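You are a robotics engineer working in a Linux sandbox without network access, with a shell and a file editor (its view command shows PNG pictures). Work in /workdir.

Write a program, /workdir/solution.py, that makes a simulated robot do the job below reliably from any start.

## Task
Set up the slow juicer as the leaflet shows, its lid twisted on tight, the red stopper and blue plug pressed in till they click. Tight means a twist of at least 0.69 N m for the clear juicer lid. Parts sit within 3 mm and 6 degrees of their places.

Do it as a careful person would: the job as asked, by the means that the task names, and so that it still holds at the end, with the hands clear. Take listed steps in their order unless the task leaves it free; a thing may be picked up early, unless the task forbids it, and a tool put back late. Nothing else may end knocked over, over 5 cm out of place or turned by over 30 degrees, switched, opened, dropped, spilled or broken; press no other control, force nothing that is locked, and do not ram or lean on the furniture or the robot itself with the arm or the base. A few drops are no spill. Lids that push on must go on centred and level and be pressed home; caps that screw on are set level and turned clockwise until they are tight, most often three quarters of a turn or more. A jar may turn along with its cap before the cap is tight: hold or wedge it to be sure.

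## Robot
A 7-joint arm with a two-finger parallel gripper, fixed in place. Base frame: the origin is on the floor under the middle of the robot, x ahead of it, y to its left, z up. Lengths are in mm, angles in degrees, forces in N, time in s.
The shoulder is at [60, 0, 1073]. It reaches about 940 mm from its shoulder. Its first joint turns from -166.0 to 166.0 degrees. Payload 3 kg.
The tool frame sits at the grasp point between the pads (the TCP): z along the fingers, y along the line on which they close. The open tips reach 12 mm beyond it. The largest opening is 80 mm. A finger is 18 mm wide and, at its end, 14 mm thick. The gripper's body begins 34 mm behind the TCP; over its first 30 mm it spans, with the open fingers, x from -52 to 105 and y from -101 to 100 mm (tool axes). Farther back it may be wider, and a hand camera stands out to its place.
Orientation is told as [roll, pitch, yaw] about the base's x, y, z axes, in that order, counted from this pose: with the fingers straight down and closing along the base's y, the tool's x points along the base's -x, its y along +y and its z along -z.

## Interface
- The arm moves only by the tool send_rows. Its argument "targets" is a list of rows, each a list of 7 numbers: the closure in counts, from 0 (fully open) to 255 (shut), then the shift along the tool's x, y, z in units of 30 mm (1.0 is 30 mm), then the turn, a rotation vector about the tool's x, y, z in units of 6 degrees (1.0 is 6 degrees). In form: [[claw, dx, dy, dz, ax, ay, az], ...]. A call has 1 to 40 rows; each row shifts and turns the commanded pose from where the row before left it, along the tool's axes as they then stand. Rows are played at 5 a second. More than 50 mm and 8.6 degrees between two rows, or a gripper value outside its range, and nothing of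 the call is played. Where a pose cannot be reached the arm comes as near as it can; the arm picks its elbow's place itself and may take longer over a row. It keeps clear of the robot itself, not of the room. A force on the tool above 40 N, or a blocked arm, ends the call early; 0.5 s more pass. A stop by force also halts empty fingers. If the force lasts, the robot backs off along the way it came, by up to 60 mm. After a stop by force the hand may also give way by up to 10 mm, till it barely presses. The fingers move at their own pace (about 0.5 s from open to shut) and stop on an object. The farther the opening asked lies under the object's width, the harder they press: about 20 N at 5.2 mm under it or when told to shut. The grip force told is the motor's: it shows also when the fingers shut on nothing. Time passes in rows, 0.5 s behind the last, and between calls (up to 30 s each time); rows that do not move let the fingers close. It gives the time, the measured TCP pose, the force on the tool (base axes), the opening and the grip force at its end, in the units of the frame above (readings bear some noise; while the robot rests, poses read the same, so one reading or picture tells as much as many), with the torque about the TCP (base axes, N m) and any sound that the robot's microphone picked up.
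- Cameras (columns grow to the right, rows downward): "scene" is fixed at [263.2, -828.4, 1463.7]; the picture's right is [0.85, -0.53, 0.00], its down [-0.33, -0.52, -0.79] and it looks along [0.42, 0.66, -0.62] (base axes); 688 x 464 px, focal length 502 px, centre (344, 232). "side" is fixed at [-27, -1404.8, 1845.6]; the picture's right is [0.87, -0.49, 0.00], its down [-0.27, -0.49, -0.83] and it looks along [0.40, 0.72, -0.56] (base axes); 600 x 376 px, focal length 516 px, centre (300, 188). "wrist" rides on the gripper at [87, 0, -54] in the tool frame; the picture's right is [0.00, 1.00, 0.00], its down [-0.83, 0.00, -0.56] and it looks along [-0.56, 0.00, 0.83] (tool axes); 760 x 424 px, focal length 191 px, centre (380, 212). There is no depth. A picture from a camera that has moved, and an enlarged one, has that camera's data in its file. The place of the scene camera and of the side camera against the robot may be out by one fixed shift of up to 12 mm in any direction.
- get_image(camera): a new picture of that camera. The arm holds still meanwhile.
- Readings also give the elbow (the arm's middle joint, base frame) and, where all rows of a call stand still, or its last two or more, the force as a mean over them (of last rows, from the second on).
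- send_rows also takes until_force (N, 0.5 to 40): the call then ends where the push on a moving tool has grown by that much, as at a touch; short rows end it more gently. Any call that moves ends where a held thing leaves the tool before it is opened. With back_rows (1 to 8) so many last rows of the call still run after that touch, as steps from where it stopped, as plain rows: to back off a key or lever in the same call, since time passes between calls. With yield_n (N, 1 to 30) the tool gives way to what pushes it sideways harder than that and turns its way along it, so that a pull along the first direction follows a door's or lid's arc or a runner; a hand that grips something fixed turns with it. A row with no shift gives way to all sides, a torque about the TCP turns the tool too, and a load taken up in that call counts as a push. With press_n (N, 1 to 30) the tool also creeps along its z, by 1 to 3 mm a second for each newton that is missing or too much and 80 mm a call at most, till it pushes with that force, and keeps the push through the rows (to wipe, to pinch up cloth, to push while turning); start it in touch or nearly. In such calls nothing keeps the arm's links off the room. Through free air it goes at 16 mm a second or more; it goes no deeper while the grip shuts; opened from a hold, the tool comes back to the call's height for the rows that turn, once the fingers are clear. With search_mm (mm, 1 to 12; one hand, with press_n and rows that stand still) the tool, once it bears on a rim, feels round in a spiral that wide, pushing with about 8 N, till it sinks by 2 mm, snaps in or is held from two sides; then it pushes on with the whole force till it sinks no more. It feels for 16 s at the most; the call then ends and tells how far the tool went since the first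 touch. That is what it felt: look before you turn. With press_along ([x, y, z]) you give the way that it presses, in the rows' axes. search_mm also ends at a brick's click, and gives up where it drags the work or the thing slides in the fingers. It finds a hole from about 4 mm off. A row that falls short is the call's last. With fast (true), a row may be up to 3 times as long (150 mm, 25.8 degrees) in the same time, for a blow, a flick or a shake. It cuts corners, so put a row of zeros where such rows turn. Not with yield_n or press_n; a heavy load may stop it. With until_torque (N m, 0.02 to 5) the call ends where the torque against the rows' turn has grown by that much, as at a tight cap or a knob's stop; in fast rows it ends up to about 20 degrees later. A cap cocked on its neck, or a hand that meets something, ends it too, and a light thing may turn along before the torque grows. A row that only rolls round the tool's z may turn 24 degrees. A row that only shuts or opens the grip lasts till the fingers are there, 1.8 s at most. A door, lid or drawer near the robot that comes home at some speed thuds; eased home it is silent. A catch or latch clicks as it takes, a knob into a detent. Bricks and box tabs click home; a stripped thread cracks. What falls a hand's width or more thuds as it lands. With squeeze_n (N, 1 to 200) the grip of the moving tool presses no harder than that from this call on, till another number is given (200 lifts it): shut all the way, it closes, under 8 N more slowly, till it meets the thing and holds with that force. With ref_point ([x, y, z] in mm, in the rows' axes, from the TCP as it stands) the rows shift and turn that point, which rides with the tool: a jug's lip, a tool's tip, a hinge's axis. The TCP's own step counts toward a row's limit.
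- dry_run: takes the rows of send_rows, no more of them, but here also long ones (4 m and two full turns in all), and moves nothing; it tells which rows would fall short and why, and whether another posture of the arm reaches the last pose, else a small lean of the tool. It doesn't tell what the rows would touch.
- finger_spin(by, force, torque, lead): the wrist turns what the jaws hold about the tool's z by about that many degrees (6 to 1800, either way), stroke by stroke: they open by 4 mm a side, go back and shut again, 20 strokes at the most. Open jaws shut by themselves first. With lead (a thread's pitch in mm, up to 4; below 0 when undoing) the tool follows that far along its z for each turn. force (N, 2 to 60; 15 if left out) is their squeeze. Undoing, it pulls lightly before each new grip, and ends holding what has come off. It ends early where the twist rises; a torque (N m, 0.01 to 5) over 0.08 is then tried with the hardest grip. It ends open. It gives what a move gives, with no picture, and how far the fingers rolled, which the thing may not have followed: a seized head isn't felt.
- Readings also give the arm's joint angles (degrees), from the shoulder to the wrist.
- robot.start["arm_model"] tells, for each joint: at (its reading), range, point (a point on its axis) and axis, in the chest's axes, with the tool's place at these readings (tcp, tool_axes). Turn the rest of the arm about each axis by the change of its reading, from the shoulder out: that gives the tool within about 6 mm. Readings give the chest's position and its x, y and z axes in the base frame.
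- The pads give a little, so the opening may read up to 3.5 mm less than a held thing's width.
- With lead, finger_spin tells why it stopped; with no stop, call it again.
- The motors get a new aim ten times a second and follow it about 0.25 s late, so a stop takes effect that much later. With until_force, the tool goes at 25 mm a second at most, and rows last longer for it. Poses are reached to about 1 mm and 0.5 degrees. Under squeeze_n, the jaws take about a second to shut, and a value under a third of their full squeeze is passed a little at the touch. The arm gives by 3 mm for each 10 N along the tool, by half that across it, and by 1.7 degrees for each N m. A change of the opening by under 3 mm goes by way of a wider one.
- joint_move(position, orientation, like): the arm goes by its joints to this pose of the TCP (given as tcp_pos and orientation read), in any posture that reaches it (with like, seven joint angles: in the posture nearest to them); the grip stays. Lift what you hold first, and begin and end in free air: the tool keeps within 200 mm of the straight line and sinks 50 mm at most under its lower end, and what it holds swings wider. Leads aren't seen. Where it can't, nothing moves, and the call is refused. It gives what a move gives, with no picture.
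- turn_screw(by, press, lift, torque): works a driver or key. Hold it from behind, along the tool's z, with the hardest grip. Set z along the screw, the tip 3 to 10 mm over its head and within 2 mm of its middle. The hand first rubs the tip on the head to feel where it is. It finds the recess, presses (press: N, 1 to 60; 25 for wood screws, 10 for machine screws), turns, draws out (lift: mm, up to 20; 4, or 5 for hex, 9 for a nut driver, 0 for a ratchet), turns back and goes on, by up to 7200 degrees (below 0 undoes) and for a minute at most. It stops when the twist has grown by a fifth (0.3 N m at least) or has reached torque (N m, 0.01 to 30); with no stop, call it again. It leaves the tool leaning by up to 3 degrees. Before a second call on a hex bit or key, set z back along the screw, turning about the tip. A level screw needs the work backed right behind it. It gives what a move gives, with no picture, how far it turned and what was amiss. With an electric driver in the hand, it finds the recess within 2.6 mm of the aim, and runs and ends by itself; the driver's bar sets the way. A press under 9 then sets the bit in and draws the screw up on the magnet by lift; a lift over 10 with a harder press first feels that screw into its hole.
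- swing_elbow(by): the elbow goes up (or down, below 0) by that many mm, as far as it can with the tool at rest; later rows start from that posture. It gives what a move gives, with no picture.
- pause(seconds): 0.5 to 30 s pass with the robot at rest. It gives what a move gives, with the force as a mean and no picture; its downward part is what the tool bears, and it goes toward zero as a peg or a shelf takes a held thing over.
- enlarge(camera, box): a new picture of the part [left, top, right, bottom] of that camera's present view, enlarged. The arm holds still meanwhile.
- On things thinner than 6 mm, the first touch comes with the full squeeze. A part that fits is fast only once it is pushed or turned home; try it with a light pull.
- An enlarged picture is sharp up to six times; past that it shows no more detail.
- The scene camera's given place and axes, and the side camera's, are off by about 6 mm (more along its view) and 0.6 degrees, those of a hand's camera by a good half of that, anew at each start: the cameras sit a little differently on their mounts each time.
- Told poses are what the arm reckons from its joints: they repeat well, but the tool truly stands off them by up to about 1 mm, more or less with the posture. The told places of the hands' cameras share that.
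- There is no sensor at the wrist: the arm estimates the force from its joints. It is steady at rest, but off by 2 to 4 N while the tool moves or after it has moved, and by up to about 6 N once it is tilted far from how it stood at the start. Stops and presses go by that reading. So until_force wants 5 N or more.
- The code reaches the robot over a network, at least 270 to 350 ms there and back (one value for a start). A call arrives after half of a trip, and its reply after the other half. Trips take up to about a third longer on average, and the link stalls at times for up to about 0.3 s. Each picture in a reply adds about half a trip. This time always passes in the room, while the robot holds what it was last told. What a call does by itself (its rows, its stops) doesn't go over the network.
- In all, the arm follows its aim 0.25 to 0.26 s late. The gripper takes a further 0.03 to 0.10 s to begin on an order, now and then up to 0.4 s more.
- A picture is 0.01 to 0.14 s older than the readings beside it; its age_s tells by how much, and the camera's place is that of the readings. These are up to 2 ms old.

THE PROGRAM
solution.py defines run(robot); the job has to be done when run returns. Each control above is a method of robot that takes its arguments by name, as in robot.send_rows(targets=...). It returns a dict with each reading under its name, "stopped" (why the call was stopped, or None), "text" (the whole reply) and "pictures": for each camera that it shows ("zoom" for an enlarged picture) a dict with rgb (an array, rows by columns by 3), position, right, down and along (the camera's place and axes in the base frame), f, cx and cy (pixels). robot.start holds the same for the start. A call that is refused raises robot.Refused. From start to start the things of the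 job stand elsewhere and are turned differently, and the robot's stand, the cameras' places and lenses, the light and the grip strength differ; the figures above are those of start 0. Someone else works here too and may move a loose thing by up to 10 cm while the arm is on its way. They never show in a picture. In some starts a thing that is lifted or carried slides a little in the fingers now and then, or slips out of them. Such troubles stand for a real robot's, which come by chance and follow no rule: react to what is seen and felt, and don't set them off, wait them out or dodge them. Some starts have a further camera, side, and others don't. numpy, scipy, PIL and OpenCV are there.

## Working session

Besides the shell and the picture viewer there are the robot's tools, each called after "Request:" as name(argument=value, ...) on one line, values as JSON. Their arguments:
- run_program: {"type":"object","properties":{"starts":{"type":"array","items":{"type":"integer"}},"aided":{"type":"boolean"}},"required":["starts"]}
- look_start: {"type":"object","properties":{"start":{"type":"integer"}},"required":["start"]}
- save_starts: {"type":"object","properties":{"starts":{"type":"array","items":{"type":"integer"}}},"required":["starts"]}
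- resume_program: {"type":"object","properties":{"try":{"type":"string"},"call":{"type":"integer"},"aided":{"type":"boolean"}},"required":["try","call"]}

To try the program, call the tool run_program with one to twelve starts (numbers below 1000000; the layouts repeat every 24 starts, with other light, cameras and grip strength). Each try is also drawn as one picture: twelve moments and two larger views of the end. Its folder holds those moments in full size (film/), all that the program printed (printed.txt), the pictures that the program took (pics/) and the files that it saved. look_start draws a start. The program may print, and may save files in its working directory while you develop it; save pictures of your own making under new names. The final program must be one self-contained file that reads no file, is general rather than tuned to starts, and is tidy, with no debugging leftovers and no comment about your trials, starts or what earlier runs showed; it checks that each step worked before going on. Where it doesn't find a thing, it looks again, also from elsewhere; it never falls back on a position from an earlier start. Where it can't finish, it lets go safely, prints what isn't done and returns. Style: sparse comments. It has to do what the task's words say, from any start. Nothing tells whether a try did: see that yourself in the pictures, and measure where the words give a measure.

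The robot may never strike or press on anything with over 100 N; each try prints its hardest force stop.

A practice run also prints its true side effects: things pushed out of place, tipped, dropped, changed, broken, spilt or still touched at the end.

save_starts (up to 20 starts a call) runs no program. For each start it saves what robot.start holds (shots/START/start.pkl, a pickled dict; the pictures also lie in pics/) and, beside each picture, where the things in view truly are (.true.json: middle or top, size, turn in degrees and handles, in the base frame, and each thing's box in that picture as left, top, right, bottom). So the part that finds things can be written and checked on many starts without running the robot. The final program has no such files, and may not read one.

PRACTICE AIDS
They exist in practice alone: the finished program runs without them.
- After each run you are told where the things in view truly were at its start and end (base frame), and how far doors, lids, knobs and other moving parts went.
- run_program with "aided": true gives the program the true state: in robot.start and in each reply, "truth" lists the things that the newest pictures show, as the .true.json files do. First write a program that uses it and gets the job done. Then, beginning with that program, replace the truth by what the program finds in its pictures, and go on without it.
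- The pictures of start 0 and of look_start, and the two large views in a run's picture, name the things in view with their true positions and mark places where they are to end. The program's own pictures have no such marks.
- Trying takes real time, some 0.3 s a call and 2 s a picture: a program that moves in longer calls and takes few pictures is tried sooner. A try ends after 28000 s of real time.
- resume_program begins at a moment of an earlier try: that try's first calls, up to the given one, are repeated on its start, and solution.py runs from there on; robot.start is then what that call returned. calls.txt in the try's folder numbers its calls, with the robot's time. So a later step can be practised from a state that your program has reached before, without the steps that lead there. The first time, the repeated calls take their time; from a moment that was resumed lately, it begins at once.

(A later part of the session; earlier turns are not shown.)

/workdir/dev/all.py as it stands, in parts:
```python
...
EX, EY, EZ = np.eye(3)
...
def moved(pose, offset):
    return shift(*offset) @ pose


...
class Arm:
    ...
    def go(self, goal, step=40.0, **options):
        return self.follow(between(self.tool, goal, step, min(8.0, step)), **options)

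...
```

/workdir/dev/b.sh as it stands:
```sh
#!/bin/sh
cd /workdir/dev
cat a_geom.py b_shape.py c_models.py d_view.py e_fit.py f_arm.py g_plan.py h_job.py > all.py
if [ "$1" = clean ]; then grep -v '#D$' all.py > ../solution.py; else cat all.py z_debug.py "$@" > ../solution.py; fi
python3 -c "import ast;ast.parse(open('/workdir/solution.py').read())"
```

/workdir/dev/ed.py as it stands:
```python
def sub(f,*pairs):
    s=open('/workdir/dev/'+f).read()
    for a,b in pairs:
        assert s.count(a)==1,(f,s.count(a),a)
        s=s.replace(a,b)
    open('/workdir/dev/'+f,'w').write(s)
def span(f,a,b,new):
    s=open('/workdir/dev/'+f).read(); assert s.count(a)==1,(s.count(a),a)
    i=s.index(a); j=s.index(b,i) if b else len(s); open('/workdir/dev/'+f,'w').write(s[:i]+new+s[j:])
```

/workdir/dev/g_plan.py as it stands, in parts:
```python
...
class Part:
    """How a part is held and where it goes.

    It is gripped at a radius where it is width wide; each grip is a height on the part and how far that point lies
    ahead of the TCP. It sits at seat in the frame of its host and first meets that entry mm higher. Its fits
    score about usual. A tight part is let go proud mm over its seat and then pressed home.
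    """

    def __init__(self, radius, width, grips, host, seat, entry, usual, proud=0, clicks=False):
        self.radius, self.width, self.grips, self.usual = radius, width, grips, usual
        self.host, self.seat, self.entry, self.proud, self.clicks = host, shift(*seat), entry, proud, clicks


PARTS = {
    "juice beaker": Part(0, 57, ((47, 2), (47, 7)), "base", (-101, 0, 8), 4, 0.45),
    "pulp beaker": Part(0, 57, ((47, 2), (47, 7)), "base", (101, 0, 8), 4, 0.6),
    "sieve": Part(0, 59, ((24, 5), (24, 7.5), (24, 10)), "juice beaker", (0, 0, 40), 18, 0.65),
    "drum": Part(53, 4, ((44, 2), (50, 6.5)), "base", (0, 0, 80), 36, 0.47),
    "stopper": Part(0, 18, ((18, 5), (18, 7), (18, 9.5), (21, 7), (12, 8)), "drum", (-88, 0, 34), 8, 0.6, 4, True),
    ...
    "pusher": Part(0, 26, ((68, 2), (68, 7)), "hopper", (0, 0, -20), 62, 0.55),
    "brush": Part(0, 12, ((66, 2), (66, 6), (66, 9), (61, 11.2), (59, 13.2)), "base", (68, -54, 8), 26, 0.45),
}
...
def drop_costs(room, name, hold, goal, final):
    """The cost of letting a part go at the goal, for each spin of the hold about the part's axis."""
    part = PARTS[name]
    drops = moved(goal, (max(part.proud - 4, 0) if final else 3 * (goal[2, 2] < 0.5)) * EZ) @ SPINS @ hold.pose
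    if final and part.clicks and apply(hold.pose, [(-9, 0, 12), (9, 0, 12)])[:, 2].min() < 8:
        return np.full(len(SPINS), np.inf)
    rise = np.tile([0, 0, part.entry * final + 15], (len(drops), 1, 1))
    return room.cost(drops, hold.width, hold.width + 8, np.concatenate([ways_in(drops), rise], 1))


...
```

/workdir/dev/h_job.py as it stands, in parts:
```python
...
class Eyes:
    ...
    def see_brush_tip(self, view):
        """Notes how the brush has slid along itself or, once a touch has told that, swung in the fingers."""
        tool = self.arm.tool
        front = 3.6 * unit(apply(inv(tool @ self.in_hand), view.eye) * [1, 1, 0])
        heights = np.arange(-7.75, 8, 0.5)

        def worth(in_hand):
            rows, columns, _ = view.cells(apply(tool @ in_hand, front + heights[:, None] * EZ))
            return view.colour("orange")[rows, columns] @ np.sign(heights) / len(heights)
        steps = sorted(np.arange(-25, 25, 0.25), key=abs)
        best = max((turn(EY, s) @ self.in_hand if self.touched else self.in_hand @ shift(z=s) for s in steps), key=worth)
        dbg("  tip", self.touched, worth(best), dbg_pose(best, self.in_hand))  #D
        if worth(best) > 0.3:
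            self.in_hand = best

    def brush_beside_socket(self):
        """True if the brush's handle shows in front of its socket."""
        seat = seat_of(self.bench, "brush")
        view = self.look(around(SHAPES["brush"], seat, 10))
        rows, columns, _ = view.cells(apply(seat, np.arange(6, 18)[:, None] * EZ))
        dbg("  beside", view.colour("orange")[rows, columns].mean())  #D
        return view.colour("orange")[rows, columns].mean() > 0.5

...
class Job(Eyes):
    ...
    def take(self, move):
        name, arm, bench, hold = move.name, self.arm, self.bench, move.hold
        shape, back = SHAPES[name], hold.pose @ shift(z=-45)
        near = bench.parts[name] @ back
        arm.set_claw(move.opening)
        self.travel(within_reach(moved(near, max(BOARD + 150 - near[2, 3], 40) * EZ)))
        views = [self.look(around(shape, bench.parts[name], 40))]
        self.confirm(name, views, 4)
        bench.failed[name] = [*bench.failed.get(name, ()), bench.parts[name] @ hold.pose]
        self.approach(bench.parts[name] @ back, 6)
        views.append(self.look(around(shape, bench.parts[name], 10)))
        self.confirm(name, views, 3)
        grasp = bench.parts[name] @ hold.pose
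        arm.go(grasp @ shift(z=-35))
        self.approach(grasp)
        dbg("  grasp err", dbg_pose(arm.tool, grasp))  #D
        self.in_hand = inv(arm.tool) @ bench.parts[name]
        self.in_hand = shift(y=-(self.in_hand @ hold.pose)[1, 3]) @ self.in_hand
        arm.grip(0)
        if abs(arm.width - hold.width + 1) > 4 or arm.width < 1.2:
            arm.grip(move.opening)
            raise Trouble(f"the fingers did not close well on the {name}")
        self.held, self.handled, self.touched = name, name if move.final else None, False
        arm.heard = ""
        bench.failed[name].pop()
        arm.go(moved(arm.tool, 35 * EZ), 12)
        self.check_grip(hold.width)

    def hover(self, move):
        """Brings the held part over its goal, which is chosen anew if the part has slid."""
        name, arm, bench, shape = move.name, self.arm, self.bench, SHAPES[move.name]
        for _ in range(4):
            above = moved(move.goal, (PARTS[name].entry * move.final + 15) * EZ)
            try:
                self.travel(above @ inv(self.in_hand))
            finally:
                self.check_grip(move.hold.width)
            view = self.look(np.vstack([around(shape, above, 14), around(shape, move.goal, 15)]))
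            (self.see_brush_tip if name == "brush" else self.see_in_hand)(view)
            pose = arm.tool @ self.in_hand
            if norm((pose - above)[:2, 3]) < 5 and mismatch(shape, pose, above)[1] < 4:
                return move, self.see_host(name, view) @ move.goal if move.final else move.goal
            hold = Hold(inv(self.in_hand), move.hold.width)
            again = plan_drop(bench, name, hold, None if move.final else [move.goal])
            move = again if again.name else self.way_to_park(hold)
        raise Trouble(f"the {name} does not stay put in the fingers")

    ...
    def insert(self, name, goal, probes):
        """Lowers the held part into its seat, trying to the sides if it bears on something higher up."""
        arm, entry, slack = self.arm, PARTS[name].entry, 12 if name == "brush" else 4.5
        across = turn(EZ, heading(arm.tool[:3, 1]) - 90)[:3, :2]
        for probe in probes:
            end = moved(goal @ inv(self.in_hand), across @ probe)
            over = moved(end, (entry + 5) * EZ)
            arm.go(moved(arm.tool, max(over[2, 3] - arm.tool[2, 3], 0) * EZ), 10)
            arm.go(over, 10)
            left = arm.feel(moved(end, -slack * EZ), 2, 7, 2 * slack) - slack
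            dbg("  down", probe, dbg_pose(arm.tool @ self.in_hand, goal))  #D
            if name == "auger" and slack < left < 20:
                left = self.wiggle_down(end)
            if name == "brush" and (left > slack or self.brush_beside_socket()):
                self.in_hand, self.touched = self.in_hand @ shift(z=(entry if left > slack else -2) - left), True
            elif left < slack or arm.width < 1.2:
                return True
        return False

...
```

View /workdir/pics/a.png

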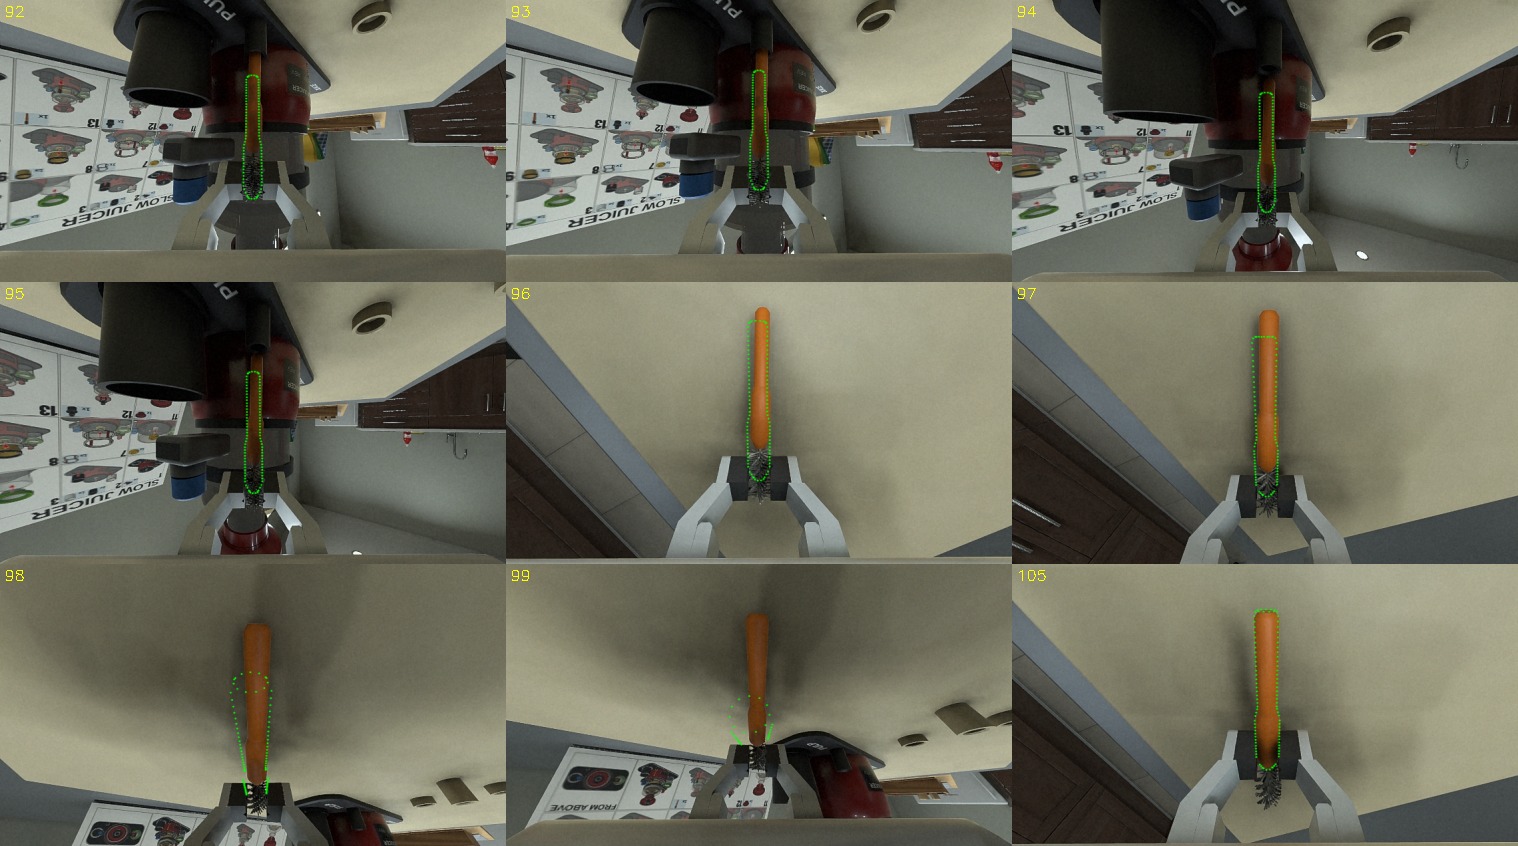

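```bash
cd /workdir/dev; cat > /tmp/e.py <<'EOF'
from ed import *
sub('g_plan.py',
('''    ahead of the TCP. It sits at seat in the frame of its host and first meets that entry mm higher. Its fits
    score about usual. A tight part is let go proud mm over its seat and then pressed home.
    """

    def __init__(self, radius, width, grips, host, seat, entry, usual, proud=0, clicks=False):
        self.radius, self.width, self.grips, self.usual = radius, width, grips, usual
''','''    ahead of the TCP. It may slide by play mm before it leaves the fingers. It sits at seat in the frame of its host
    and first meets that entry mm higher. Its fits score about usual. A tight part is let go proud mm over its seat
    and then pressed home.
    """

    def __init__(self, radius, width, grips, host, seat, entry, usual, proud=0, clicks=False, play=15):
        self.radius, self.width, self.grips, self.usual, self.play = radius, width, grips, usual, play
'''),
('"base", (68, -54, 8), 26, 0.45),','"base", (68, -54, 8), 26, 0.45, play=42),'),
('''    rise = np.tile([0, 0, part.entry * final + 15], (len(drops), 1, 1))''','''    rise = np.tile([0, 0, part.entry + part.play if final else 15], (len(drops), 1, 1))'''))
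sub('h_job.py',
('''            above = moved(move.goal, (PARTS[name].entry * move.final + 15) * EZ)''','''            above = moved(move.goal, (PARTS[name].entry + PARTS[name].play if move.final else 15) * EZ)'''),
('''        steps = sorted(np.arange(-25, 25, 0.25), key=abs)''','''        steps = sorted(np.arange(-25 if self.touched else -42, 25, 0.25), key=abs)'''),
('''            if name == "brush" and (left > slack or self.brush_beside_socket()):''','''            if name == "brush" and (left > entry - 5 or left < slack and self.brush_beside_socket()):'''),
('''        arm.go(moved(arm.tool, 35 * EZ), 12)
        self.check_grip''','''        arm.go(moved(arm.tool, (20 + PARTS[name].play) * EZ), 12)
        self.check_grip'''))
EOF
PYTHONPATH=. python3 /tmp/e.py; ./b.sh
```

```text
(no output)
```

Request:
run_program(starts=[28,30,33,35,36,37,38,39,40,41,42,43])

```text
start 28: the program ran to its end; ended at 768 s after 337 calls; force stops 0; side effects: none; picture: runs/038_start28/film.png
truly, at the start (base frame, mm): clear juice beaker middle [211.0, 356.0, 786.0], turned 54.0 degrees; black pulp beaker middle [779.0, -69.0, 779.0], turned -151.0 degrees; green froth sieve middle [535.0, 70.0, 776.0], turned 100.0 degrees; clear juicing drum middle [316.0, 689.0, 790.0], turned -98.0 degrees; yellow shaft seal middle [396.0, 354.0, 768.0], turned -21.0 degrees; white wiper frame middle [131.0, 538.0, 794.0], turned 114.0 degrees; gold strainer basket middle [296.0, 452.0, 800.0], turned 48.0 degrees; brown auger middle [543.0, 191.0, 805.0], turned 30.0 degrees; red hopper middle [851.0, 96.0, 783.0], turned 105.0 degrees; black pusher middle [704.0, 55.0, 801.0], turned -166.0 degrees; orange cleaning brush middle [479.0, 211.0, 818.0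], turned -45.0 degrees; clear juicer lid middle [725.0, 233.0, 810.0], turned -45.0 degrees; red spout stopper middle [293.0, 349.0, 774.0], turned 76.0 degrees; blue pulp plug middle [472.0, 125.0, 774.0], turned 90.0 degrees
truly, at the end (base frame, mm): clear juice beaker middle [471.0, 445.0, 799.0], turned 56.0 degrees; black pulp beaker middle [615.0, 302.0, 799.0], turned -151.0 degrees; green froth sieve middle [472.0, 445.0, 824.0], turned 40.0 degrees; clear juicing drum middle [542.0, 375.0, 870.0], turned -47.0 degrees; yellow shaft seal middle [543.0, 373.0, 854.0], turned -38.0 degrees; white wiper frame middle [544.0, 375.0, 880.0], turned 135.0 degrees; gold strainer basket middle [544.0, 374.0, 886.0], turned -131.0 degrees; brown auger middle [543.0, 373.0, 903.0], turned -105.0 degrees; red hopper middle [543.0, 374.0, 991.0], turned 34.0 degrees; black pusher middle [543.0, 375.0, 989.0], turned -176.0 degrees; orange cleaning brush middle [553.0, 287.0, 826.0], turned -95.0 degrees; clear juicer lid middle [543.0, 374.0, 936.0], turned 163.0 degrees; red spout stopper middle [483.0, 439.0, 888.0], turned -106.0 degrees; blue pulp plug middle [601.0, 311.0, 888.0], turned 176.0 degrees; juicer motor base middle [543.0, 373.0, 820.0], turned -45.0 degrees; beige prep board middle [501.0, 331.0, 767.0], turned -45.0 degrees
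The juicer is set up.

start 30: the program ran to its end; ended at 787 s after 325 calls; force stops 0; side effects: none; picture: runs/038_start30/film.png
truly, at the start (base frame, mm): clear juice beaker middle [286.0, 610.0, 791.0], turned 106.0 degrees; black pulp beaker middle [694.0, -30.0, 791.0], turned 48.0 degrees; green froth sieve middle [917.0, 22.0, 764.0], turned 132.0 degrees; clear juicing drum middle [450.0, 674.0, 790.0], turned 41.0 degrees; yellow shaft seal middle [648.0, 98.0, 768.0], turned -111.0 degrees; white wiper frame middle [204.0, 491.0, 794.0], turned -134.0 degrees; gold strainer basket middle [350.0, 432.0, 800.0], turned -45.0 degrees; brown auger middle [583.0, 161.0, 805.0], turned 153.0 degrees; red hopper middle [882.0, 126.0, 783.0], turned -45.0 degrees; black pusher middle [800.0, 8.0, 801.0], turned 118.0 degrees; orange cleaning brush middle [550.0, 211.0, 818.0], turned -45.0 degrees; clear juicer lid middle [740.0, 177.0, 810.0], turned -47.0 degrees; red spout stopper middle [402.0, 277.0, 774.0], turned 35.0 degrees; blue pulp plug middle [619.0, 232.0, 774.0], turned -155.0 degrees
truly, at the end (base frame, mm): clear juice beaker middle [543.0, 445.0, 799.0], turned -165.0 degrees; black pulp beaker middle [686.0, 302.0, 799.0], turned 39.0 degrees; green froth sieve middle [542.0, 445.0, 824.0], turned 102.0 degrees; clear juicing drum middle [613.0, 375.0, 870.0], turned -48.0 degrees; yellow shaft seal middle [614.0, 374.0, 854.0], turned -84.0 degrees; white wiper frame middle [614.0, 375.0, 880.0], turned 133.0 degrees; gold strainer basket middle [614.0, 374.0, 886.0], turned 144.0 degrees; brown auger middle [614.0, 374.0, 903.0], turned -102.0 degrees; red hopper middle [614.0, 373.0, 991.0], turned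 -100.0 degrees; black pusher middle [614.0, 374.0, 989.0], turned 129.0 degrees; orange cleaning brush middle [624.0, 287.0, 826.0], turned -65.0 degrees; clear juicer lid middle [613.0, 374.0, 936.0], turned -129.0 degrees; red spout stopper middle [554.0, 439.0, 888.0], turned 133.0 degrees; blue pulp plug middle [671.0, 310.0, 888.0], turned -89.0 degrees; juicer motor base middle [614.0, 373.0, 820.0], turned -45.0 degrees; beige prep board middle [571.0, 331.0, 767.0], turned -45.0 degrees
The juicer is set up.

start 33: the program ran to its end; ended at 754 s after 337 calls; force stops 0; side effects: none; picture: runs/038_start33/film.png
truly, at the start (base frame, mm): clear juice beaker middle [332.0, 449.0, 791.0], turned -63.0 degrees; black pulp beaker middle [805.0, -29.0, 791.0], turned -88.0 degrees; green froth sieve middle [857.0, -124.0, 764.0], turned -155.0 degrees; clear juicing drum middle [492.0, 578.0, 790.0], turned -69.0 degrees; yellow shaft seal middle [502.0, 96.0, 768.0], turned -14.0 degrees; white wiper frame middle [192.0, 474.0, 794.0], turned 158.0 degrees; gold strainer basket middle [317.0, 317.0, 800.0], turned -131.0 degrees; brown auger middle [387.0, 206.0, 805.0], turned 156.0 degrees; red hopper middle [882.0, 55.0, 783.0], turned -45.0 degrees; black pusher middle [957.0, -8.0, 789.0], turned 34.0 degrees; orange cleaning brush middle [550.0, 140.0, 818.0], turned -45.0 degrees; clear juicer lid middle [796.0, 163.0, 810.0], turned -45.0 degrees; red spout stopper middle [415.0, 383.0, 774.0], turned 129.0 degrees; blue pulp plug middle [589.0, -23.0, 762.0], turned -65.0 degrees
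truly, at the end (base frame, mm): clear juice beaker middle [543.0, 375.0, 799.0], turned -2.0 degrees; black pulp beaker middle [686.0, 231.0, 799.0], turned -58.0 degrees; green froth sieve middle [543.0, 375.0, 824.0], turned -155.0 degrees; clear juicing drum middle [613.0, 304.0, 870.0], turned -47.0 degrees; yellow shaft seal middle [613.0, 303.0, 854.0], turned -5.0 degrees; white wiper frame middle [613.0, 304.0, 880.0], turned 133.0 degrees; gold strainer basket middle [614.0, 303.0, 886.0], turned 27.0 degrees; brown auger middle [614.0, 303.0, 903.0], turned 127.0 degrees; red hopper middle [614.0, 303.0, 991.0], turned -95.0 degrees; black pusher middle [1009.0, -21.0, 775.0], turned 70.0 degrees; orange cleaning brush middle [550.0, 140.0, 818.0], turned -45.0 degrees; clear juicer lid middle [613.0, 303.0, 936.0], turned -117.0 degrees; red spout stopper middle [553.0, 367.0, 888.0], turned 48.0 degrees; blue pulp plug middle [672.0, 241.0, 888.0], turned 12.0 degrees
Stopped, as the hand cannot get at the pusher. Not done: pusher, brush.

start 35: the program ran to its end; ended at 844 s after 348 calls; force stops 0; side effects: none; picture: runs/038_start35/film.png
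truly, at the start (base frame, mm): clear juice beaker middle [495.0, 41.0, 791.0], turned 142.0 degrees; black pulp beaker middle [557.0, -530.0, 779.0], turned -93.0 degrees; green froth sieve middle [500.0, -292.0, 776.0], turned -74.0 degrees; clear juicing drum middle [816.0, 255.0, 789.0], turned 42.0 degrees; yellow shaft seal middle [461.0, -63.0, 764.0], turned -102.0 degrees; white wiper frame middle [597.0, 318.0, 794.0], turned 32.0 degrees; gold strainer basket middle [604.0, 168.0, 800.0], turned -81.0 degrees; brown auger middle [595.0, -342.0, 805.0], turned 124.0 degrees; red hopper middle [675.0, -483.0, 783.0], turned 85.0 degrees; black pusher middle [771.0, -487.0, 801.0], turned -167.0 degrees; orange cleaning brush middle [538.0, -140.0, 818.0], turned -90.0 degrees; clear juicer lid middle [728.0, -298.0, 810.0], turned -90.0 degrees; red spout stopper middle [606.0, -94.0, 774.0], turned 173.0 degrees; blue pulp plug middle [478.0, -223.0, 774.0], turned -71.0 degrees
truly, at the end (base frame, mm): clear juice beaker middle [699.0, 32.0, 799.0], turned -167.0 degrees; black pulp beaker middle [698.0, -171.0, 799.0], turned -42.0 degrees; green froth sieve middle [699.0, 32.0, 824.0], turned -74.0 degrees; clear juicing drum middle [698.0, -68.0, 870.0], turned -89.0 degrees; yellow shaft seal middle [698.0, -70.0, 854.0], turned 25.0 degrees; white wiper frame middle [698.0, -69.0, 880.0], turned 93.0 degrees; gold strainer basket middle [698.0, -70.0, 886.0], turned 162.0 degrees; brown auger middle [698.0, -70.0, 903.0], turned 148.0 degrees; red hopper middle [699.0, -70.0, 991.0], turned 24.0 degrees; black pusher middle [699.0, -69.0, 989.0], turned -67.0 degrees; orange cleaning brush middle [644.0, -138.0, 826.0], turned -71.0 degrees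; clear juicer lid middle [698.0, -69.0, 936.0], turned 93.0 degrees; red spout stopper middle [697.0, 19.0, 888.0], turned -17.0 degrees; blue pulp plug middle [699.0, -155.0, 888.0], turned 49.0 degrees; juicer motor base middle [698.0, -70.0, 820.0], turned -90.0 degrees; beige prep board middle [638.0, -70.0, 767.0], turned -90.0 degrees
The juicer is set up.

start 36: the program ran to its end; ended at 794 s after 346 calls; force stops 0; side effects: none; picture: runs/038_start36/film.png
truly, at the start (base frame, mm): clear juice beaker middle [337.0, 460.0, 791.0], turned -32.0 degrees; black pulp beaker middle [648.0, 213.0, 791.0], turned -34.0 degrees; green froth sieve middle [582.0, 159.0, 776.0], turned 58.0 degrees; clear juicing drum middle [438.0, 792.0, 788.0], turned 174.0 degrees; yellow shaft seal middle [366.0, 356.0, 764.0], turned -174.0 degrees; white wiper frame middle [222.0, 703.0, 794.0], turned -61.0 degrees; gold strainer basket middle [305.0, 572.0, 800.0], turned -128.0 degrees; brown auger middle [496.0, 260.0, 805.0], turned -152.0 degrees; red hopper middle [911.0, 161.0, 771.0], turned -168.0 degrees; black pusher middle [758.0, -13.0, 789.0], turned -65.0 degrees; orange cleaning brush middle [515.0, 317.0, 818.0], turned -45.0 degrees; clear juicer lid middle [761.0, 339.0, 810.0], turned -45.0 degrees; red spout stopper middle [754.0, 222.0, 774.0], turned -25.0 degrees; blue pulp plug middle [486.0, 416.0, 774.0], turned 112.0 degrees
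truly, at the end (base frame, mm): clear juice beaker middle [507.0, 552.0, 799.0], turned 8.0 degrees; black pulp beaker middle [651.0, 407.0, 799.0], turned -94.0 degrees; green froth sieve middle [507.0, 553.0, 824.0], turned -41.0 degrees; clear juicing drum middle [577.0, 481.0, 870.0], turned -48.0 degrees; yellow shaft seal middle [578.0, 480.0, 854.0], turned -13.0 degrees; white wiper frame middle [579.0, 480.0, 880.0], turned -46.0 degrees; gold strainer basket middle [579.0, 480.0, 886.0], turned -39.0 degrees; brown auger middle [579.0, 480.0, 903.0], turned -46.0 degrees; red hopper middle [578.0, 480.0, 991.0], turned -174.0 degrees; black pusher middle [579.0, 480.0, 989.0], turned -104.0 degrees; orange cleaning brush middle [588.0, 393.0, 826.0], turned -95.0 degrees; clear juicer lid middle [578.0, 480.0, 936.0], turned 173.0 degrees; red spout stopper middle [519.0, 545.0, 888.0], turned 21.0 degrees; blue pulp plug middle [636.0, 416.0, 888.0], turned -121.0 degrees; juicer motor base middle [579.0, 479.0, 820.0], turned -45.0 degrees; beige prep board middle [536.0, 437.0, 767.0], turned -45.0 degrees
The juicer is set up.

start 37: the program ran to its end; ended at 716 s after 335 calls; force stops 0; side effects: none; picture: runs/038_start37/film.png
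truly, at the start (base frame, mm): clear juice beaker middle [456.0, 303.0, 791.0], turned -104.0 degrees; black pulp beaker middle [537.0, 200.0, 791.0], turned 125.0 degrees; green froth sieve middle [720.0, 93.0, 776.0], turned -97.0 degrees; clear juicing drum middle [530.0, 704.0, 788.0], turned 98.0 degrees; yellow shaft seal middle [376.0, 363.0, 768.0], turned -136.0 degrees; white wiper frame middle [263.0, 615.0, 794.0], turned 51.0 degrees; gold strainer basket middle [410.0, 453.0, 800.0], turned -144.0 degrees; brown auger middle [639.0, 207.0, 805.0], turned -45.0 degrees; red hopper middle [937.0, 37.0, 771.0], turned 20.0 degrees; black pusher middle [803.0, -25.0, 801.0], turned -162.0 degrees; orange cleaning brush middle [585.0, 246.0, 818.0], turned -45.0 degrees; clear juicer lid middle [863.0, 195.0, 810.0], turned -70.0 degrees; red spout stopper middle [522.0, 348.0, 774.0], turned -132.0 degrees; blue pulp plug middle [311.0, 465.0, 774.0], turned -150.0 degrees; beige prep board middle [607.0, 366.0, 767.0], turned -45.0 degrees; juicer motor base middle [649.0, 409.0, 820.0], turned -45.0 degrees
truly, at the end (base frame, mm): clear juice beaker middle [578.0, 481.0, 799.0], turned 55.0 degrees; black pulp beaker middle [721.0, 337.0, 799.0], turned -105.0 degrees; green froth sieve middle [579.0, 482.0, 824.0], turned -127.0 degrees; clear juicing drum middle [648.0, 410.0, 870.0], turned -48.0 degrees; yellow shaft seal middle [649.0, 409.0, 854.0], turned -147.0 degrees; white wiper frame middle [650.0, 409.0, 880.0], turned -45.0 degrees; gold strainer basket middle [650.0, 409.0, 886.0], turned 51.0 degrees; brown auger middle [649.0, 409.0, 903.0], turned 68.0 degrees; red hopper middle [649.0, 410.0, 991.0], turned -19.0 degrees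; black pusher middle [649.0, 409.0, 989.0], turned -131.0 degrees; orange cleaning brush middle [659.0, 322.0, 826.0], turned -95.0 degrees; clear juicer lid middle [649.0, 409.0, 936.0], turned 178.0 degrees; red spout stopper middle [590.0, 475.0, 888.0], turned -5.0 degrees; blue pulp plug middle [706.0, 346.0, 888.0], turned -149.0 degrees; juicer motor base middle [649.0, 409.0, 820.0], turned -45.0 degrees; beige prep board middle [607.0, 366.0, 767.0], turned -45.0 degrees
The juicer is set up.

start 38: the program ran to its end; ended at 770 s after 335 calls; force stops 0; side effects: juicer pusher on the floor; picture: runs/038_start38/film.png
truly, at the start (base frame, mm): clear juice beaker middle [366.0, 506.0, 791.0], turned 4.0 degrees; black pulp beaker middle [669.0, 91.0, 791.0], turned -88.0 degrees; green froth sieve middle [593.0, 2.0, 776.0], turned 138.0 degrees; clear juicing drum middle [517.0, 597.0, 786.0], turned -139.0 degrees; yellow shaft seal middle [487.0, 107.0, 768.0], turned -42.0 degrees; white wiper frame middle [210.0, 544.0, 794.0], turned 82.0 degrees; gold strainer basket middle [315.0, 397.0, 800.0], turned -45.0 degrees; brown auger middle [704.0, -69.0, 805.0], turned 38.0 degrees; red hopper middle [859.0, 0.0, 778.0], turned 121.0 degrees; black pusher middle [759.0, -151.0, 789.0], turned 67.0 degrees; orange cleaning brush middle [515.0, 175.0, 818.0], turned -45.0 degrees; clear juicer lid middle [761.0, 198.0, 810.0], turned -45.0 degrees; red spout stopper middle [453.0, 139.0, 774.0], turned 69.0 degrees; blue pulp plug middle [401.0, 322.0, 774.0], turned -103.0 degrees; beige prep board middle [536.0, 296.0, 767.0], turned -45.0 degrees; juicer motor base middle [578.0, 338.0, 820.0], turned -45.0 degrees
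truly, at the end (base frame, mm): clear juice beaker middle [507.0, 410.0, 799.0], turned 161.0 degrees; black pulp beaker middle [651.0, 267.0, 799.0], turned -88.0 degrees; green froth sieve middle [507.0, 411.0, 824.0], turned 98.0 degrees; clear juicing drum middle [577.0, 339.0, 870.0], turned -47.0 degrees; yellow shaft seal middle [578.0, 338.0, 854.0], turned -132.0 degrees; white wiper frame middle [579.0, 339.0, 880.0], turned -46.0 degrees; gold strainer basket middle [579.0, 339.0, 886.0], turned 143.0 degrees; brown auger middle [578.0, 338.0, 903.0], turned -53.0 degrees; red hopper middle [578.0, 339.0, 991.0], turned -116.0 degrees; black pusher middle [-249.0, -521.0, 25.0], turned -151.0 degrees; orange cleaning brush middle [515.0, 175.0, 818.0], turned -45.0 degrees; clear juicer lid middle [578.0, 338.0, 936.0], turned -126.0 degrees; red spout stopper middle [518.0, 402.0, 888.0], turned -153.0 degrees; blue pulp plug middle [637.0, 276.0, 889.0], turned 15.0 degrees; juicer motor base middle [578.0, 338.0, 820.0], turned -45.0 degrees; beige prep board middle [536.0, 296.0, 767.0], turned -45.0 degrees
Stopped, as the pusher was not found. Not done: pusher, brush.

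start 39: the program ran to its end; ended at 739 s after 333 calls; force stops 0; side effects: none; picture: runs/038_start39/film.png
truly, at the start (base frame, mm): clear juice beaker middle [378.0, 362.0, 791.0], turned -16.0 degrees; black pulp beaker middle [534.0, 103.0, 786.0], turned -47.0 degrees; green froth sieve middle [409.0, 264.0, 776.0], turned -61.0 degrees; clear juicing drum middle [420.0, 668.0, 790.0], turned 166.0 degrees; yellow shaft seal middle [472.0, 342.0, 768.0], turned 177.0 degrees; white wiper frame middle [179.0, 620.0, 792.0], turned 37.0 degrees; gold strainer basket middle [315.0, 467.0, 800.0], turned -45.0 degrees; brown auger middle [494.0, 184.0, 805.0], turned 116.0 degrees; red hopper middle [851.0, 56.0, 778.0], turned 125.0 degrees; black pusher middle [820.0, -38.0, 775.0], turned -131.0 degrees; orange cleaning brush middle [515.0, 246.0, 818.0], turned -45.0 degrees; clear juicer lid middle [761.0, 269.0, 810.0], turned -45.0 degrees; red spout stopper middle [725.0, 182.0, 774.0], turned 135.0 degrees; blue pulp plug middle [577.0, 559.0, 774.0], turned -78.0 degrees
truly, at the end (base frame, mm): clear juice beaker middle [507.0, 481.0, 799.0], turned 3.0 degrees; black pulp beaker middle [651.0, 337.0, 799.0], turned -47.0 degrees; green froth sieve middle [508.0, 481.0, 824.0], turned 29.0 degrees; clear juicing drum middle [577.0, 410.0, 870.0], turned -45.0 degrees; yellow shaft seal middle [579.0, 409.0, 854.0], turned -69.0 degrees; white wiper frame middle [579.0, 408.0, 880.0], turned -45.0 degrees; gold strainer basket middle [579.0, 408.0, 886.0], turned 137.0 degrees; brown auger middle [579.0, 409.0, 903.0], turned -106.0 degrees; red hopper middle [578.0, 409.0, 991.0], turned 137.0 degrees; black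 pusher middle [579.0, 409.0, 989.0], turned -56.0 degrees; orange cleaning brush middle [589.0, 322.0, 826.0], turned -95.0 degrees; clear juicer lid middle [578.0, 409.0, 936.0], turned 76.0 degrees; red spout stopper middle [516.0, 472.0, 888.0], turned -144.0 degrees; blue pulp plug middle [639.0, 348.0, 888.0], turned -170.0 degrees; juicer motor base middle [578.0, 409.0, 820.0], turned -45.0 degrees; beige prep board middle [536.0, 366.0, 767.0], turned -45.0 degrees
The juicer is set up.

start 40: the program ran to its end; ended at 703 s after 324 calls; force stops 0; side effects: none; picture: runs/038_start40/film.png
truly, at the start (base frame, mm): clear juice beaker middle [471.0, 625.0, 786.0], turned -150.0 degrees; black pulp beaker middle [532.0, 200.0, 791.0], turned -45.0 degrees; green froth sieve middle [441.0, 250.0, 776.0], turned 120.0 degrees; clear juicing drum middle [287.0, 818.0, 787.0], turned 138.0 degrees; yellow shaft seal middle [71.0, 543.0, 768.0], turned 95.0 degrees; white wiper frame middle [141.0, 738.0, 794.0], turned -123.0 degrees; gold strainer basket middle [171.0, 499.0, 800.0], turned -132.0 degrees; brown auger middle [286.0, 435.0, 805.0], turned -81.0 degrees; red hopper middle [645.0, 238.0, 783.0], turned -33.0 degrees; black pusher middle [593.0, 114.0, 801.0], turned 6.0 degrees; orange cleaning brush middle [338.0, 352.0, 818.0], turned -45.0 degrees; clear juicer lid middle [584.0, 375.0, 810.0], turned -45.0 degrees; red spout stopper middle [256.0, 321.0, 762.0], turned -162.0 degrees; blue pulp plug middle [304.0, 660.0, 774.0], turned -81.0 degrees; juicer motor base middle [402.0, 515.0, 820.0], turned -45.0 degrees; beige prep board middle [359.0, 472.0, 767.0], turned -45.0 degrees
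truly, at the end (base frame, mm): clear juice beaker middle [330.0, 587.0, 799.0], turned 90.0 degrees; black pulp beaker middle [473.0, 443.0, 799.0], turned -65.0 degrees; green froth sieve middle [330.0, 588.0, 824.0], turned -110.0 degrees; clear juicing drum middle [400.0, 516.0, 870.0], turned -47.0 degrees; yellow shaft seal middle [401.0, 515.0, 854.0], turned 174.0 degrees; white wiper frame middle [401.0, 516.0, 880.0], turned -45.0 degrees; gold strainer basket middle [401.0, 515.0, 886.0], turned 48.0 degrees; brown auger middle [402.0, 515.0, 903.0], turned -47.0 degrees; red hopper middle [400.0, 516.0, 991.0], turned 169.0 degrees; black pusher middle [401.0, 515.0, 989.0], turned -43.0 degrees; orange cleaning brush middle [411.0, 428.0, 826.0], turned -85.0 degrees; clear juicer lid middle [401.0, 515.0, 936.0], turned 168.0 degrees; red spout stopper middle [341.0, 579.0, 888.0], turned -113.0 degrees; blue pulp plug middle [460.0, 453.0, 888.0], turned -103.0 degrees; juicer motor base middle [402.0, 515.0, 820.0], turned -45.0 degrees; beige prep board middle [359.0, 472.0, 767.0], turned -45.0 degrees
The juicer is set up.

start 41: the program ran to its end; ended at 849 s after 338 calls; force stops 0; side effects: none; picture: runs/038_start41/film.png
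truly, at the start (base frame, mm): clear juice beaker middle [370.0, 371.0, 791.0], turned 172.0 degrees; black pulp beaker middle [709.0, 94.0, 791.0], turned -45.0 degrees; green froth sieve middle [606.0, 117.0, 776.0], turned -118.0 degrees; clear juicing drum middle [373.0, 707.0, 790.0], turned 145.0 degrees; yellow shaft seal middle [528.0, 630.0, 763.0], turned 12.0 degrees; white wiper frame middle [207.0, 582.0, 794.0], turned -159.0 degrees; gold strainer basket middle [271.0, 442.0, 800.0], turned 30.0 degrees; brown auger middle [568.0, 207.0, 805.0], turned -45.0 degrees; red hopper middle [914.0, 122.0, 778.0], turned 76.0 degrees; black pusher middle [759.0, -39.0, 789.0], turned -45.0 degrees; orange cleaning brush middle [515.0, 246.0, 818.0], turned -45.0 degrees; clear juicer lid middle [761.0, 269.0, 810.0], turned -45.0 degrees; red spout stopper middle [548.0, 284.0, 774.0], turned -127.0 degrees; blue pulp plug middle [366.0, 552.0, 774.0], turned -29.0 degrees; juicer motor base middle [578.0, 409.0, 820.0], turned -45.0 degrees; beige prep board middle [536.0, 366.0, 767.0], turned -45.0 degrees
truly, at the end (base frame, mm): clear juice beaker middle [507.0, 481.0, 799.0], turned -78.0 degrees; black pulp beaker middle [651.0, 337.0, 799.0], turned -95.0 degrees; green froth sieve middle [507.0, 482.0, 824.0], turned -9.0 degrees; clear juicing drum middle [578.0, 409.0, 870.0], turned -45.0 degrees; yellow shaft seal middle [578.0, 409.0, 854.0], turned 105.0 degrees; white wiper frame middle [578.0, 408.0, 880.0], turned 139.0 degrees; gold strainer basket middle [578.0, 409.0, 886.0], turned 53.0 degrees; brown auger middle [579.0, 409.0, 903.0], turned 74.0 degrees; red hopper middle [579.0, 408.0, 991.0], turned -128.0 degrees; black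 pusher middle [580.0, 408.0, 989.0], turned -104.0 degrees; orange cleaning brush middle [589.0, 322.0, 826.0], turned -65.0 degrees; clear juicer lid middle [578.0, 408.0, 936.0], turned -135.0 degrees; red spout stopper middle [517.0, 471.0, 888.0], turned -67.0 degrees; blue pulp plug middle [638.0, 347.0, 889.0], turned -111.0 degrees; juicer motor base middle [578.0, 409.0, 820.0], turned -45.0 degrees; beige prep board middle [536.0, 366.0, 767.0], turned -45.0 degrees
The juicer is set up.

start 42: the program ran to its end; ended at 774 s after 343 calls; force stops 0; side effects: none; picture: runs/038_start42/film.png
truly, at the start (base frame, mm): clear juice beaker middle [361.0, 374.0, 791.0], turned 12.0 degrees; black pulp beaker middle [752.0, 194.0, 791.0], turned -46.0 degrees; green froth sieve middle [661.0, 83.0, 776.0], turned 5.0 degrees; clear juicing drum middle [440.0, 708.0, 790.0], turned -23.0 degrees; yellow shaft seal middle [481.0, 257.0, 768.0], turned -110.0 degrees; white wiper frame middle [219.0, 542.0, 794.0], turned 53.0 degrees; gold strainer basket middle [395.0, 525.0, 800.0], turned -116.0 degrees; brown auger middle [590.0, 165.0, 805.0], turned 88.0 degrees; red hopper middle [913.0, 136.0, 781.0], turned -97.0 degrees; black pusher middle [796.0, -47.0, 774.0], turned 41.0 degrees; orange cleaning brush middle [550.0, 281.0, 818.0], turned -45.0 degrees; clear juicer lid middle [796.0, 304.0, 810.0], turned -45.0 degrees; red spout stopper middle [434.0, 317.0, 774.0], turned -19.0 degrees; blue pulp plug middle [643.0, 606.0, 762.0], turned -52.0 degrees
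truly, at the end (base frame, mm): clear juice beaker middle [542.0, 517.0, 799.0], turned 62.0 degrees; black pulp beaker middle [686.0, 372.0, 799.0], turned -46.0 degrees; green froth sieve middle [543.0, 517.0, 824.0], turned -55.0 degrees; clear juicing drum middle [613.0, 445.0, 870.0], turned -48.0 degrees; yellow shaft seal middle [614.0, 444.0, 854.0], turned 67.0 degrees; white wiper frame middle [614.0, 446.0, 880.0], turned 134.0 degrees; gold strainer basket middle [614.0, 445.0, 886.0], turned 22.0 degrees; brown auger middle [614.0, 444.0, 903.0], turned -164.0 degrees; red hopper middle [613.0, 445.0, 991.0], turned -119.0 degrees; black pusher middle [613.0, 445.0, 989.0], turned -45.0 degrees; orange cleaning brush middle [624.0, 358.0, 826.0], turned -95.0 degrees; clear juicer lid middle [613.0, 445.0, 936.0], turned 172.0 degrees; red spout stopper middle [554.0, 510.0, 888.0], turned 59.0 degrees; blue pulp plug middle [671.0, 381.0, 889.0], turned -59.0 degrees; juicer motor base middle [614.0, 444.0, 820.0], turned -45.0 degrees; beige prep board middle [571.0, 402.0, 767.0], turned -45.0 degrees
The juicer is set up.

start 43: the program ran to its end; ended at 750 s after 330 calls; force stops 0; side effects: none; picture: runs/038_start43/film.png
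truly, at the start (base frame, mm): clear juice beaker middle [75.0, 478.0, 791.0], turned -22.0 degrees; black pulp beaker middle [602.0, 110.0, 779.0], turned -161.0 degrees; green froth sieve middle [402.0, 286.0, 776.0], turned -30.0 degrees; clear juicing drum middle [12.0, 795.0, 790.0], turned -32.0 degrees; yellow shaft seal middle [208.0, 300.0, 763.0], turned -62.0 degrees; white wiper frame middle [-116.0, 677.0, 790.0], turned 38.0 degrees; gold strainer basket middle [110.0, 622.0, 800.0], turned -133.0 degrees; brown auger middle [382.0, 148.0, 805.0], turned -117.0 degrees; red hopper middle [658.0, 255.0, 783.0], turned -98.0 degrees; black pusher middle [483.0, 213.0, 801.0], turned -1.0 degrees; orange cleaning brush middle [267.0, 352.0, 818.0], turned -45.0 degrees; clear juicer lid middle [513.0, 375.0, 810.0], turned -45.0 degrees; red spout stopper middle [383.0, 617.0, 774.0], turned 135.0 degrees; blue pulp plug middle [267.0, 286.0, 774.0], turned -99.0 degrees; juicer motor base middle [331.0, 515.0, 820.0], turned -45.0 degrees; beige prep board middle [289.0, 472.0, 767.0], turned -45.0 degrees
truly, at the end (base frame, mm): clear juice beaker middle [260.0, 587.0, 799.0], turned -2.0 degrees; black pulp beaker middle [403.0, 444.0, 799.0], turned 179.0 degrees; green froth sieve middle [260.0, 588.0, 824.0], turned 0.0 degrees; clear juicing drum middle [330.0, 516.0, 870.0], turned -47.0 degrees; yellow shaft seal middle [331.0, 515.0, 854.0], turned 11.0 degrees; white wiper frame middle [330.0, 516.0, 880.0], turned 137.0 degrees; gold strainer basket middle [331.0, 515.0, 886.0], turned -135.0 degrees; brown auger middle [331.0, 515.0, 903.0], turned 9.0 degrees; red hopper middle [331.0, 515.0, 991.0], turned -69.0 degrees; black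 pusher middle [330.0, 514.0, 989.0], turned 21.0 degrees; orange cleaning brush middle [341.0, 428.0, 826.0], turned -75.0 degrees; clear juicer lid middle [330.0, 515.0, 936.0], turned 173.0 degrees; red spout stopper middle [270.0, 579.0, 888.0], turned 43.0 degrees; blue pulp plug middle [389.0, 452.0, 889.0], turned 73.0 degrees; juicer motor base middle [331.0, 515.0, 820.0], turned -45.0 degrees; beige prep board middle [289.0, 472.0, 767.0], turned -45.0 degrees
The juicer is set up.
```

```bash
cd /workdir/dev; cat > q.sh <<'EOF'
#!/bin/sh
python3 /workdir/dev/s.py "$@" | sed -E 's/\[(tip False 0\.[3-9][0-9]* \[ ?-?0\. +-?0\. +-?[01]\.|beside 0.0|click 17 snap)[^]]*(\] t[^]]*)?\]//g; s/\[seated again (brush|seal)[^]]*\][^]]*\][^]]*\]//g; s/\/ stopped in row [0-9]+: the held thing left the tool[^[]*//g; s/ +/ /g'
EOF
chmod +x q.sh; ./q.sh 038 | cut -c1-1500
```

```text
038_start28 grip 37.4 *wiper juice [TROUBLE the juice beaker is not where it was t 142.6] [locate juice beaker [None, 0.34, 0.34] [-221.6 -237.6 -2.7] t23.7 y-90.0] juice pulp sieve drum stopp plug [click 17 2.3] [click 24 snap -0.1] seal wiper strai auger lid [twist 0 False 139.4] [twist 1 True 17.5] hoppe pushe brush [tip False 0.46 [ 0. 0. -3.2] t0.0 y-0.0] [down (0, 0) [-1.8 -0.7 -3. ] t0.3 y-0.1] | The juicer is set up.
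038_start30 grip 39.5 juice pulp [down (0, 0) [-0.4 0.4 3.1] t0.1 y-0.3] sieve drum stopp *auger plug seal wiper strai [down (0, 0) [-0. -0.6 9.4] t0.3 y-0.2] auger lid [twist 0 False 138.6] [twist 1 True 5.0] hoppe pushe brush | The juicer is set up.
038_start33 grip 45.9 juice pulp sieve drum stopp plug [click 17 1.93] [click 24 snap -0.07] seal wiper strai auger [down (0, 0) [-0.5 -0.3 14.8] t0.3 y0.1] [wiggle 36 14.96] [wiggle -72 0.96] lid [twist 0 True 93.6] hoppe pushe !579.4 heard: thud [TROUBLE the pusher is not in the fingers t 579.4] [locate pusher [None, 0.24, 0.19, 0.57] [477.1 30.7 7.5] t81.5 y39.8] *None [TROUBLE the hand cannot get at the pusher t 590.9] [locate pusher [None, 0.3, 0.0, 0.58] [479.4 34.3 1.4] t81.4 y39.8] *None [TROUBLE the hand cannot get at the pusher t 607.4] [locate pusher [None, 0.27, 0.0, 0.6] [478.7 34.2 2.3] t81.5 y20.7] *None [TROUBLE the hand cannot get at the pusher t 624.0] [locate pusher [None, 0.27, 0.0, 0.6] [479.2 34.1 2. ] t81.5 y39.9] *None [TROUBLE the hand cannot get at the pusher t 640.4] [locate pusher [None, 0.25, 0.0, 0.61] [479.1 34.5 1.6] t81.5 y39.8] *None [TROUBLE the hand cannot get at the pusher t 656.8] [locate pusher [None, 0.28, 0.0, 0.5] [476.5 30.8 7.5] t81.6 y39.9] *None [TROUBLE the hand cannot get at the pusher t 673.1] [locate pusher [None, 0.27, 0.0, 0.53] [476.5 31.6 7.5] t81.6 y39.9] *None [TROUBLE the hand cannot get at the pusher t 689.6] [locate pusher [None, 0.26, 0.0, 0.58] [478.9 34.5 1.5] t81.4 y39.8] *None [TROUBLE the hand cannot get at the pusher t 705.7] [locate pusher [None, 0.28, 0.0, 0.53] [476.8 29.6 7.5] t81.7 y39.9] *None [TROUBLE the hand cannot get at the pusher t 721.7] [locate pusher [None, 0.29, 0.0, 0.56] [477.1 30.5 7.5] t81.4
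038_start35 grip 27.8 *brush [tip False 0.2 [ 0. -0. 1.5] t0.0 y-0.0] juice [down (0, 0) [-0.3 -0.1 2.7] t0.2 y0.1] pulp sieve *stopp drum stopp plug *seal seal wiper strai auger lid [twist 0 True 94.3] hoppe pushe brush [tip False 0.0 [-0. 0. 0.] t0.0 y-0.0] [beside 0.58] [tip True 0.14 [-10.8 6.3 2.6] t10.2 y0.4] [beside 0.12] | The juicer is set up.
038_start36 grip 27.6 juice pulp sieve [TROUBLE the sieve is not where it was t 160.0] [locate sieve [None, 0.77] [ 264.8 -165.2 0. ] t0.0 y-0.0] sieve *drum drum stopp plug [click 17 1.01] [click 24 snap -0.29] *seal seal wiper strai auger lid [twist 0 False 139.4] [twist 1 True 13.3] hoppe pushe brush | The juicer is set up.
038_start37 grip 32.9 juice [down (0, 0) [0.6 0.1 3.8] t0.2 y-0.2] pulp sieve drum !195.7 stopped in row 7: the held thing left the tool; the commanded pose is now the measured one [TROUBLE the drum is not in the fingers t 195.7] [locate drum [None, 0.39, 0.23] [-291.8 118.2 -0.6] t9.9 y145.4] drum stopp plug seal wiper strai [TROUBLE the strainer is not in the fingers t 431.8] !432.7 stopped in row 1: the held thing left the tool; the commanded pose is now the measured one [locate strainer [None, 0.7, 0.04] [-199.6 -139.6 -0. ] t0.1 y0.0] strai auger [down (0, 0) [ 1.2 1. 14.7] t0.3 y0.1] [wiggle 36 8.95] lid [twist 0 False 139.1] [twist 1 True 29.4] hoppe pushe brush | The juicer is set up.
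038_start38 grip 24.8 juice [TROUBLE the juice beaker is not where it was t 86.6] [locate juice beaker [None, 0.49] [-322.7 18.4 -0. ] t0.1 y-0.0] juice pulp sieve drum !227.3 heard: thud [TROUBLE the drum is not in the fingers t 227.3] [locate drum [None, 0.49, 0.22] [-196.3 112.6 -0.2] t0.6 y-80.4] drum stopp plug seal wiper strai [in hand 0.18 0.72 [0.9] tool [-0.5 -1.6 8.4] [-0.7 1.5 -8.4] t1.2 y-0.0 SLID] auger [down (0, 0) [-1.3 0. 14.2] t0.3 y0.0] [wiggle 36 13.98] [wiggle -72 3.58] lid [twist 0 True 101.5] hoppe pushe !662.3 heard: thud, thud [TROUBLE the pusher is not in the fingers t 662.3] !664.2 heard: thud [locate pusher [None, 0.12, 0.0, 0.19] [ 611.7 -185.3 -1.1] t84.2 y79.9] [locate pusher [None, None, 0.0, None] [ -1. -1.2 188. ] t0.0 y120.2] [locate pusher [None, 0.15, 0.16, 0.22] [315.5 224.7 66.2] t178.5 y180.0] [locate pusher [None, 0.1, 0.0, 0.19] [416.4 211.1 8.8] t84.1 y-178.9] [locate pusher [None, 0.11, 0.18, 0.15] [ -0.6 4.7 183.9] t2.7 y120.2] [locate pusher [None, None, 0.1, None] [ -4.1 -4.6 187.9] t1.3 y120.2] | Stopped, as the pusher was not found. Not done: pusher, brush.
038_start39 grip 27.7 juice pulp sieve drum stopp plug [click 17 3.29] [click 24 snap 1.09] seal wiper strai auger [down (0, 0) [ 0.7 0.1 15.2] t0.2 y-0.2] [wiggle 36 3.76] lid [twist 0 True 119.6] hoppe *pushe pushe [TROUBLE the pusher is not in the fingers t 649.0] !650.0 stopped in row 1: the held thing left the tool; the commanded pose is now the measured one [locate pusher [None, 0.74, 0.19] [ 381.1 -162.7 -0. ] t0.0 y-90.0] pushe brush | The juicer is set up.
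038_start40 grip 24.8 juice pulp sieve drum stopp plug seal [TROUBLE the hand met something on its way t 336.3] seal wiper [locate strainer [None, 0.11, 0.19] [-168.7 -196.4 8.6] t19.8 y45.0] [locate strainer [None, 0.8] [-151.6 -174. 0.1] t0.2 y-90.0] strai auger [down (0, 0) [-0.1 0.1 15.5] t0.1 y-0.2] [wiggle 36 7.46] lid [twist 0 True 98.9] hoppe pushe brush | The juicer is set up.
038_start41 grip 31.9 juice [down (0, 0) [-0.2 0.1 3. ] t0.1 y-0.3] pulp sieve drum *auger stopp plug *seal seal wiper strai auger lid [twist 0 False 139.4] [twist 1 True 49.5] hoppe pushe brush | The juicer is set up.
038_start42 grip 25.5 *plug juice pulp sieve drum stopp plug seal wiper strai auger [down (0, 0) [ 0.8 -0.6 14.4] t0.4 y-0.2] [wiggle 36 -0.11] lid [twist 0 False 138.9] [twist 1 True 9.8] hoppe *pushe pushe brush [tip False 0.47 [-0. -0. -2.2] t0.0 y0.0] | The juicer is set up.
038_start43 grip 28.8 juice pulp sieve drum stopp plug *seal seal wiper [in hand 0.2 0.57 [0.8] tool [1. 0.5 4.1] [ 1.1 -0.1 -4.1] t0.6 y2.5 SLID] [seated again wiper [1. 1.3] [-0.1 0.6 0.4] t0.1 y3.0] strai auger [down (0, 0) [-0.4 -1. 14.8] t0.3 y0.2] [wiggle 36 9.33] lid [twist 0 True 102.1] hoppe pushe [TROUBLE the pusher is not in the fingers t 656.8] !657.9 stopped in row 1: the held thing left the tool; the commanded pose is now the measured one [locate pusher [None, 0.65, 0.25] [ 320.6 -105.5 0. ] t0.1 y-0.0] pushe brush | The juicer is set up.
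```

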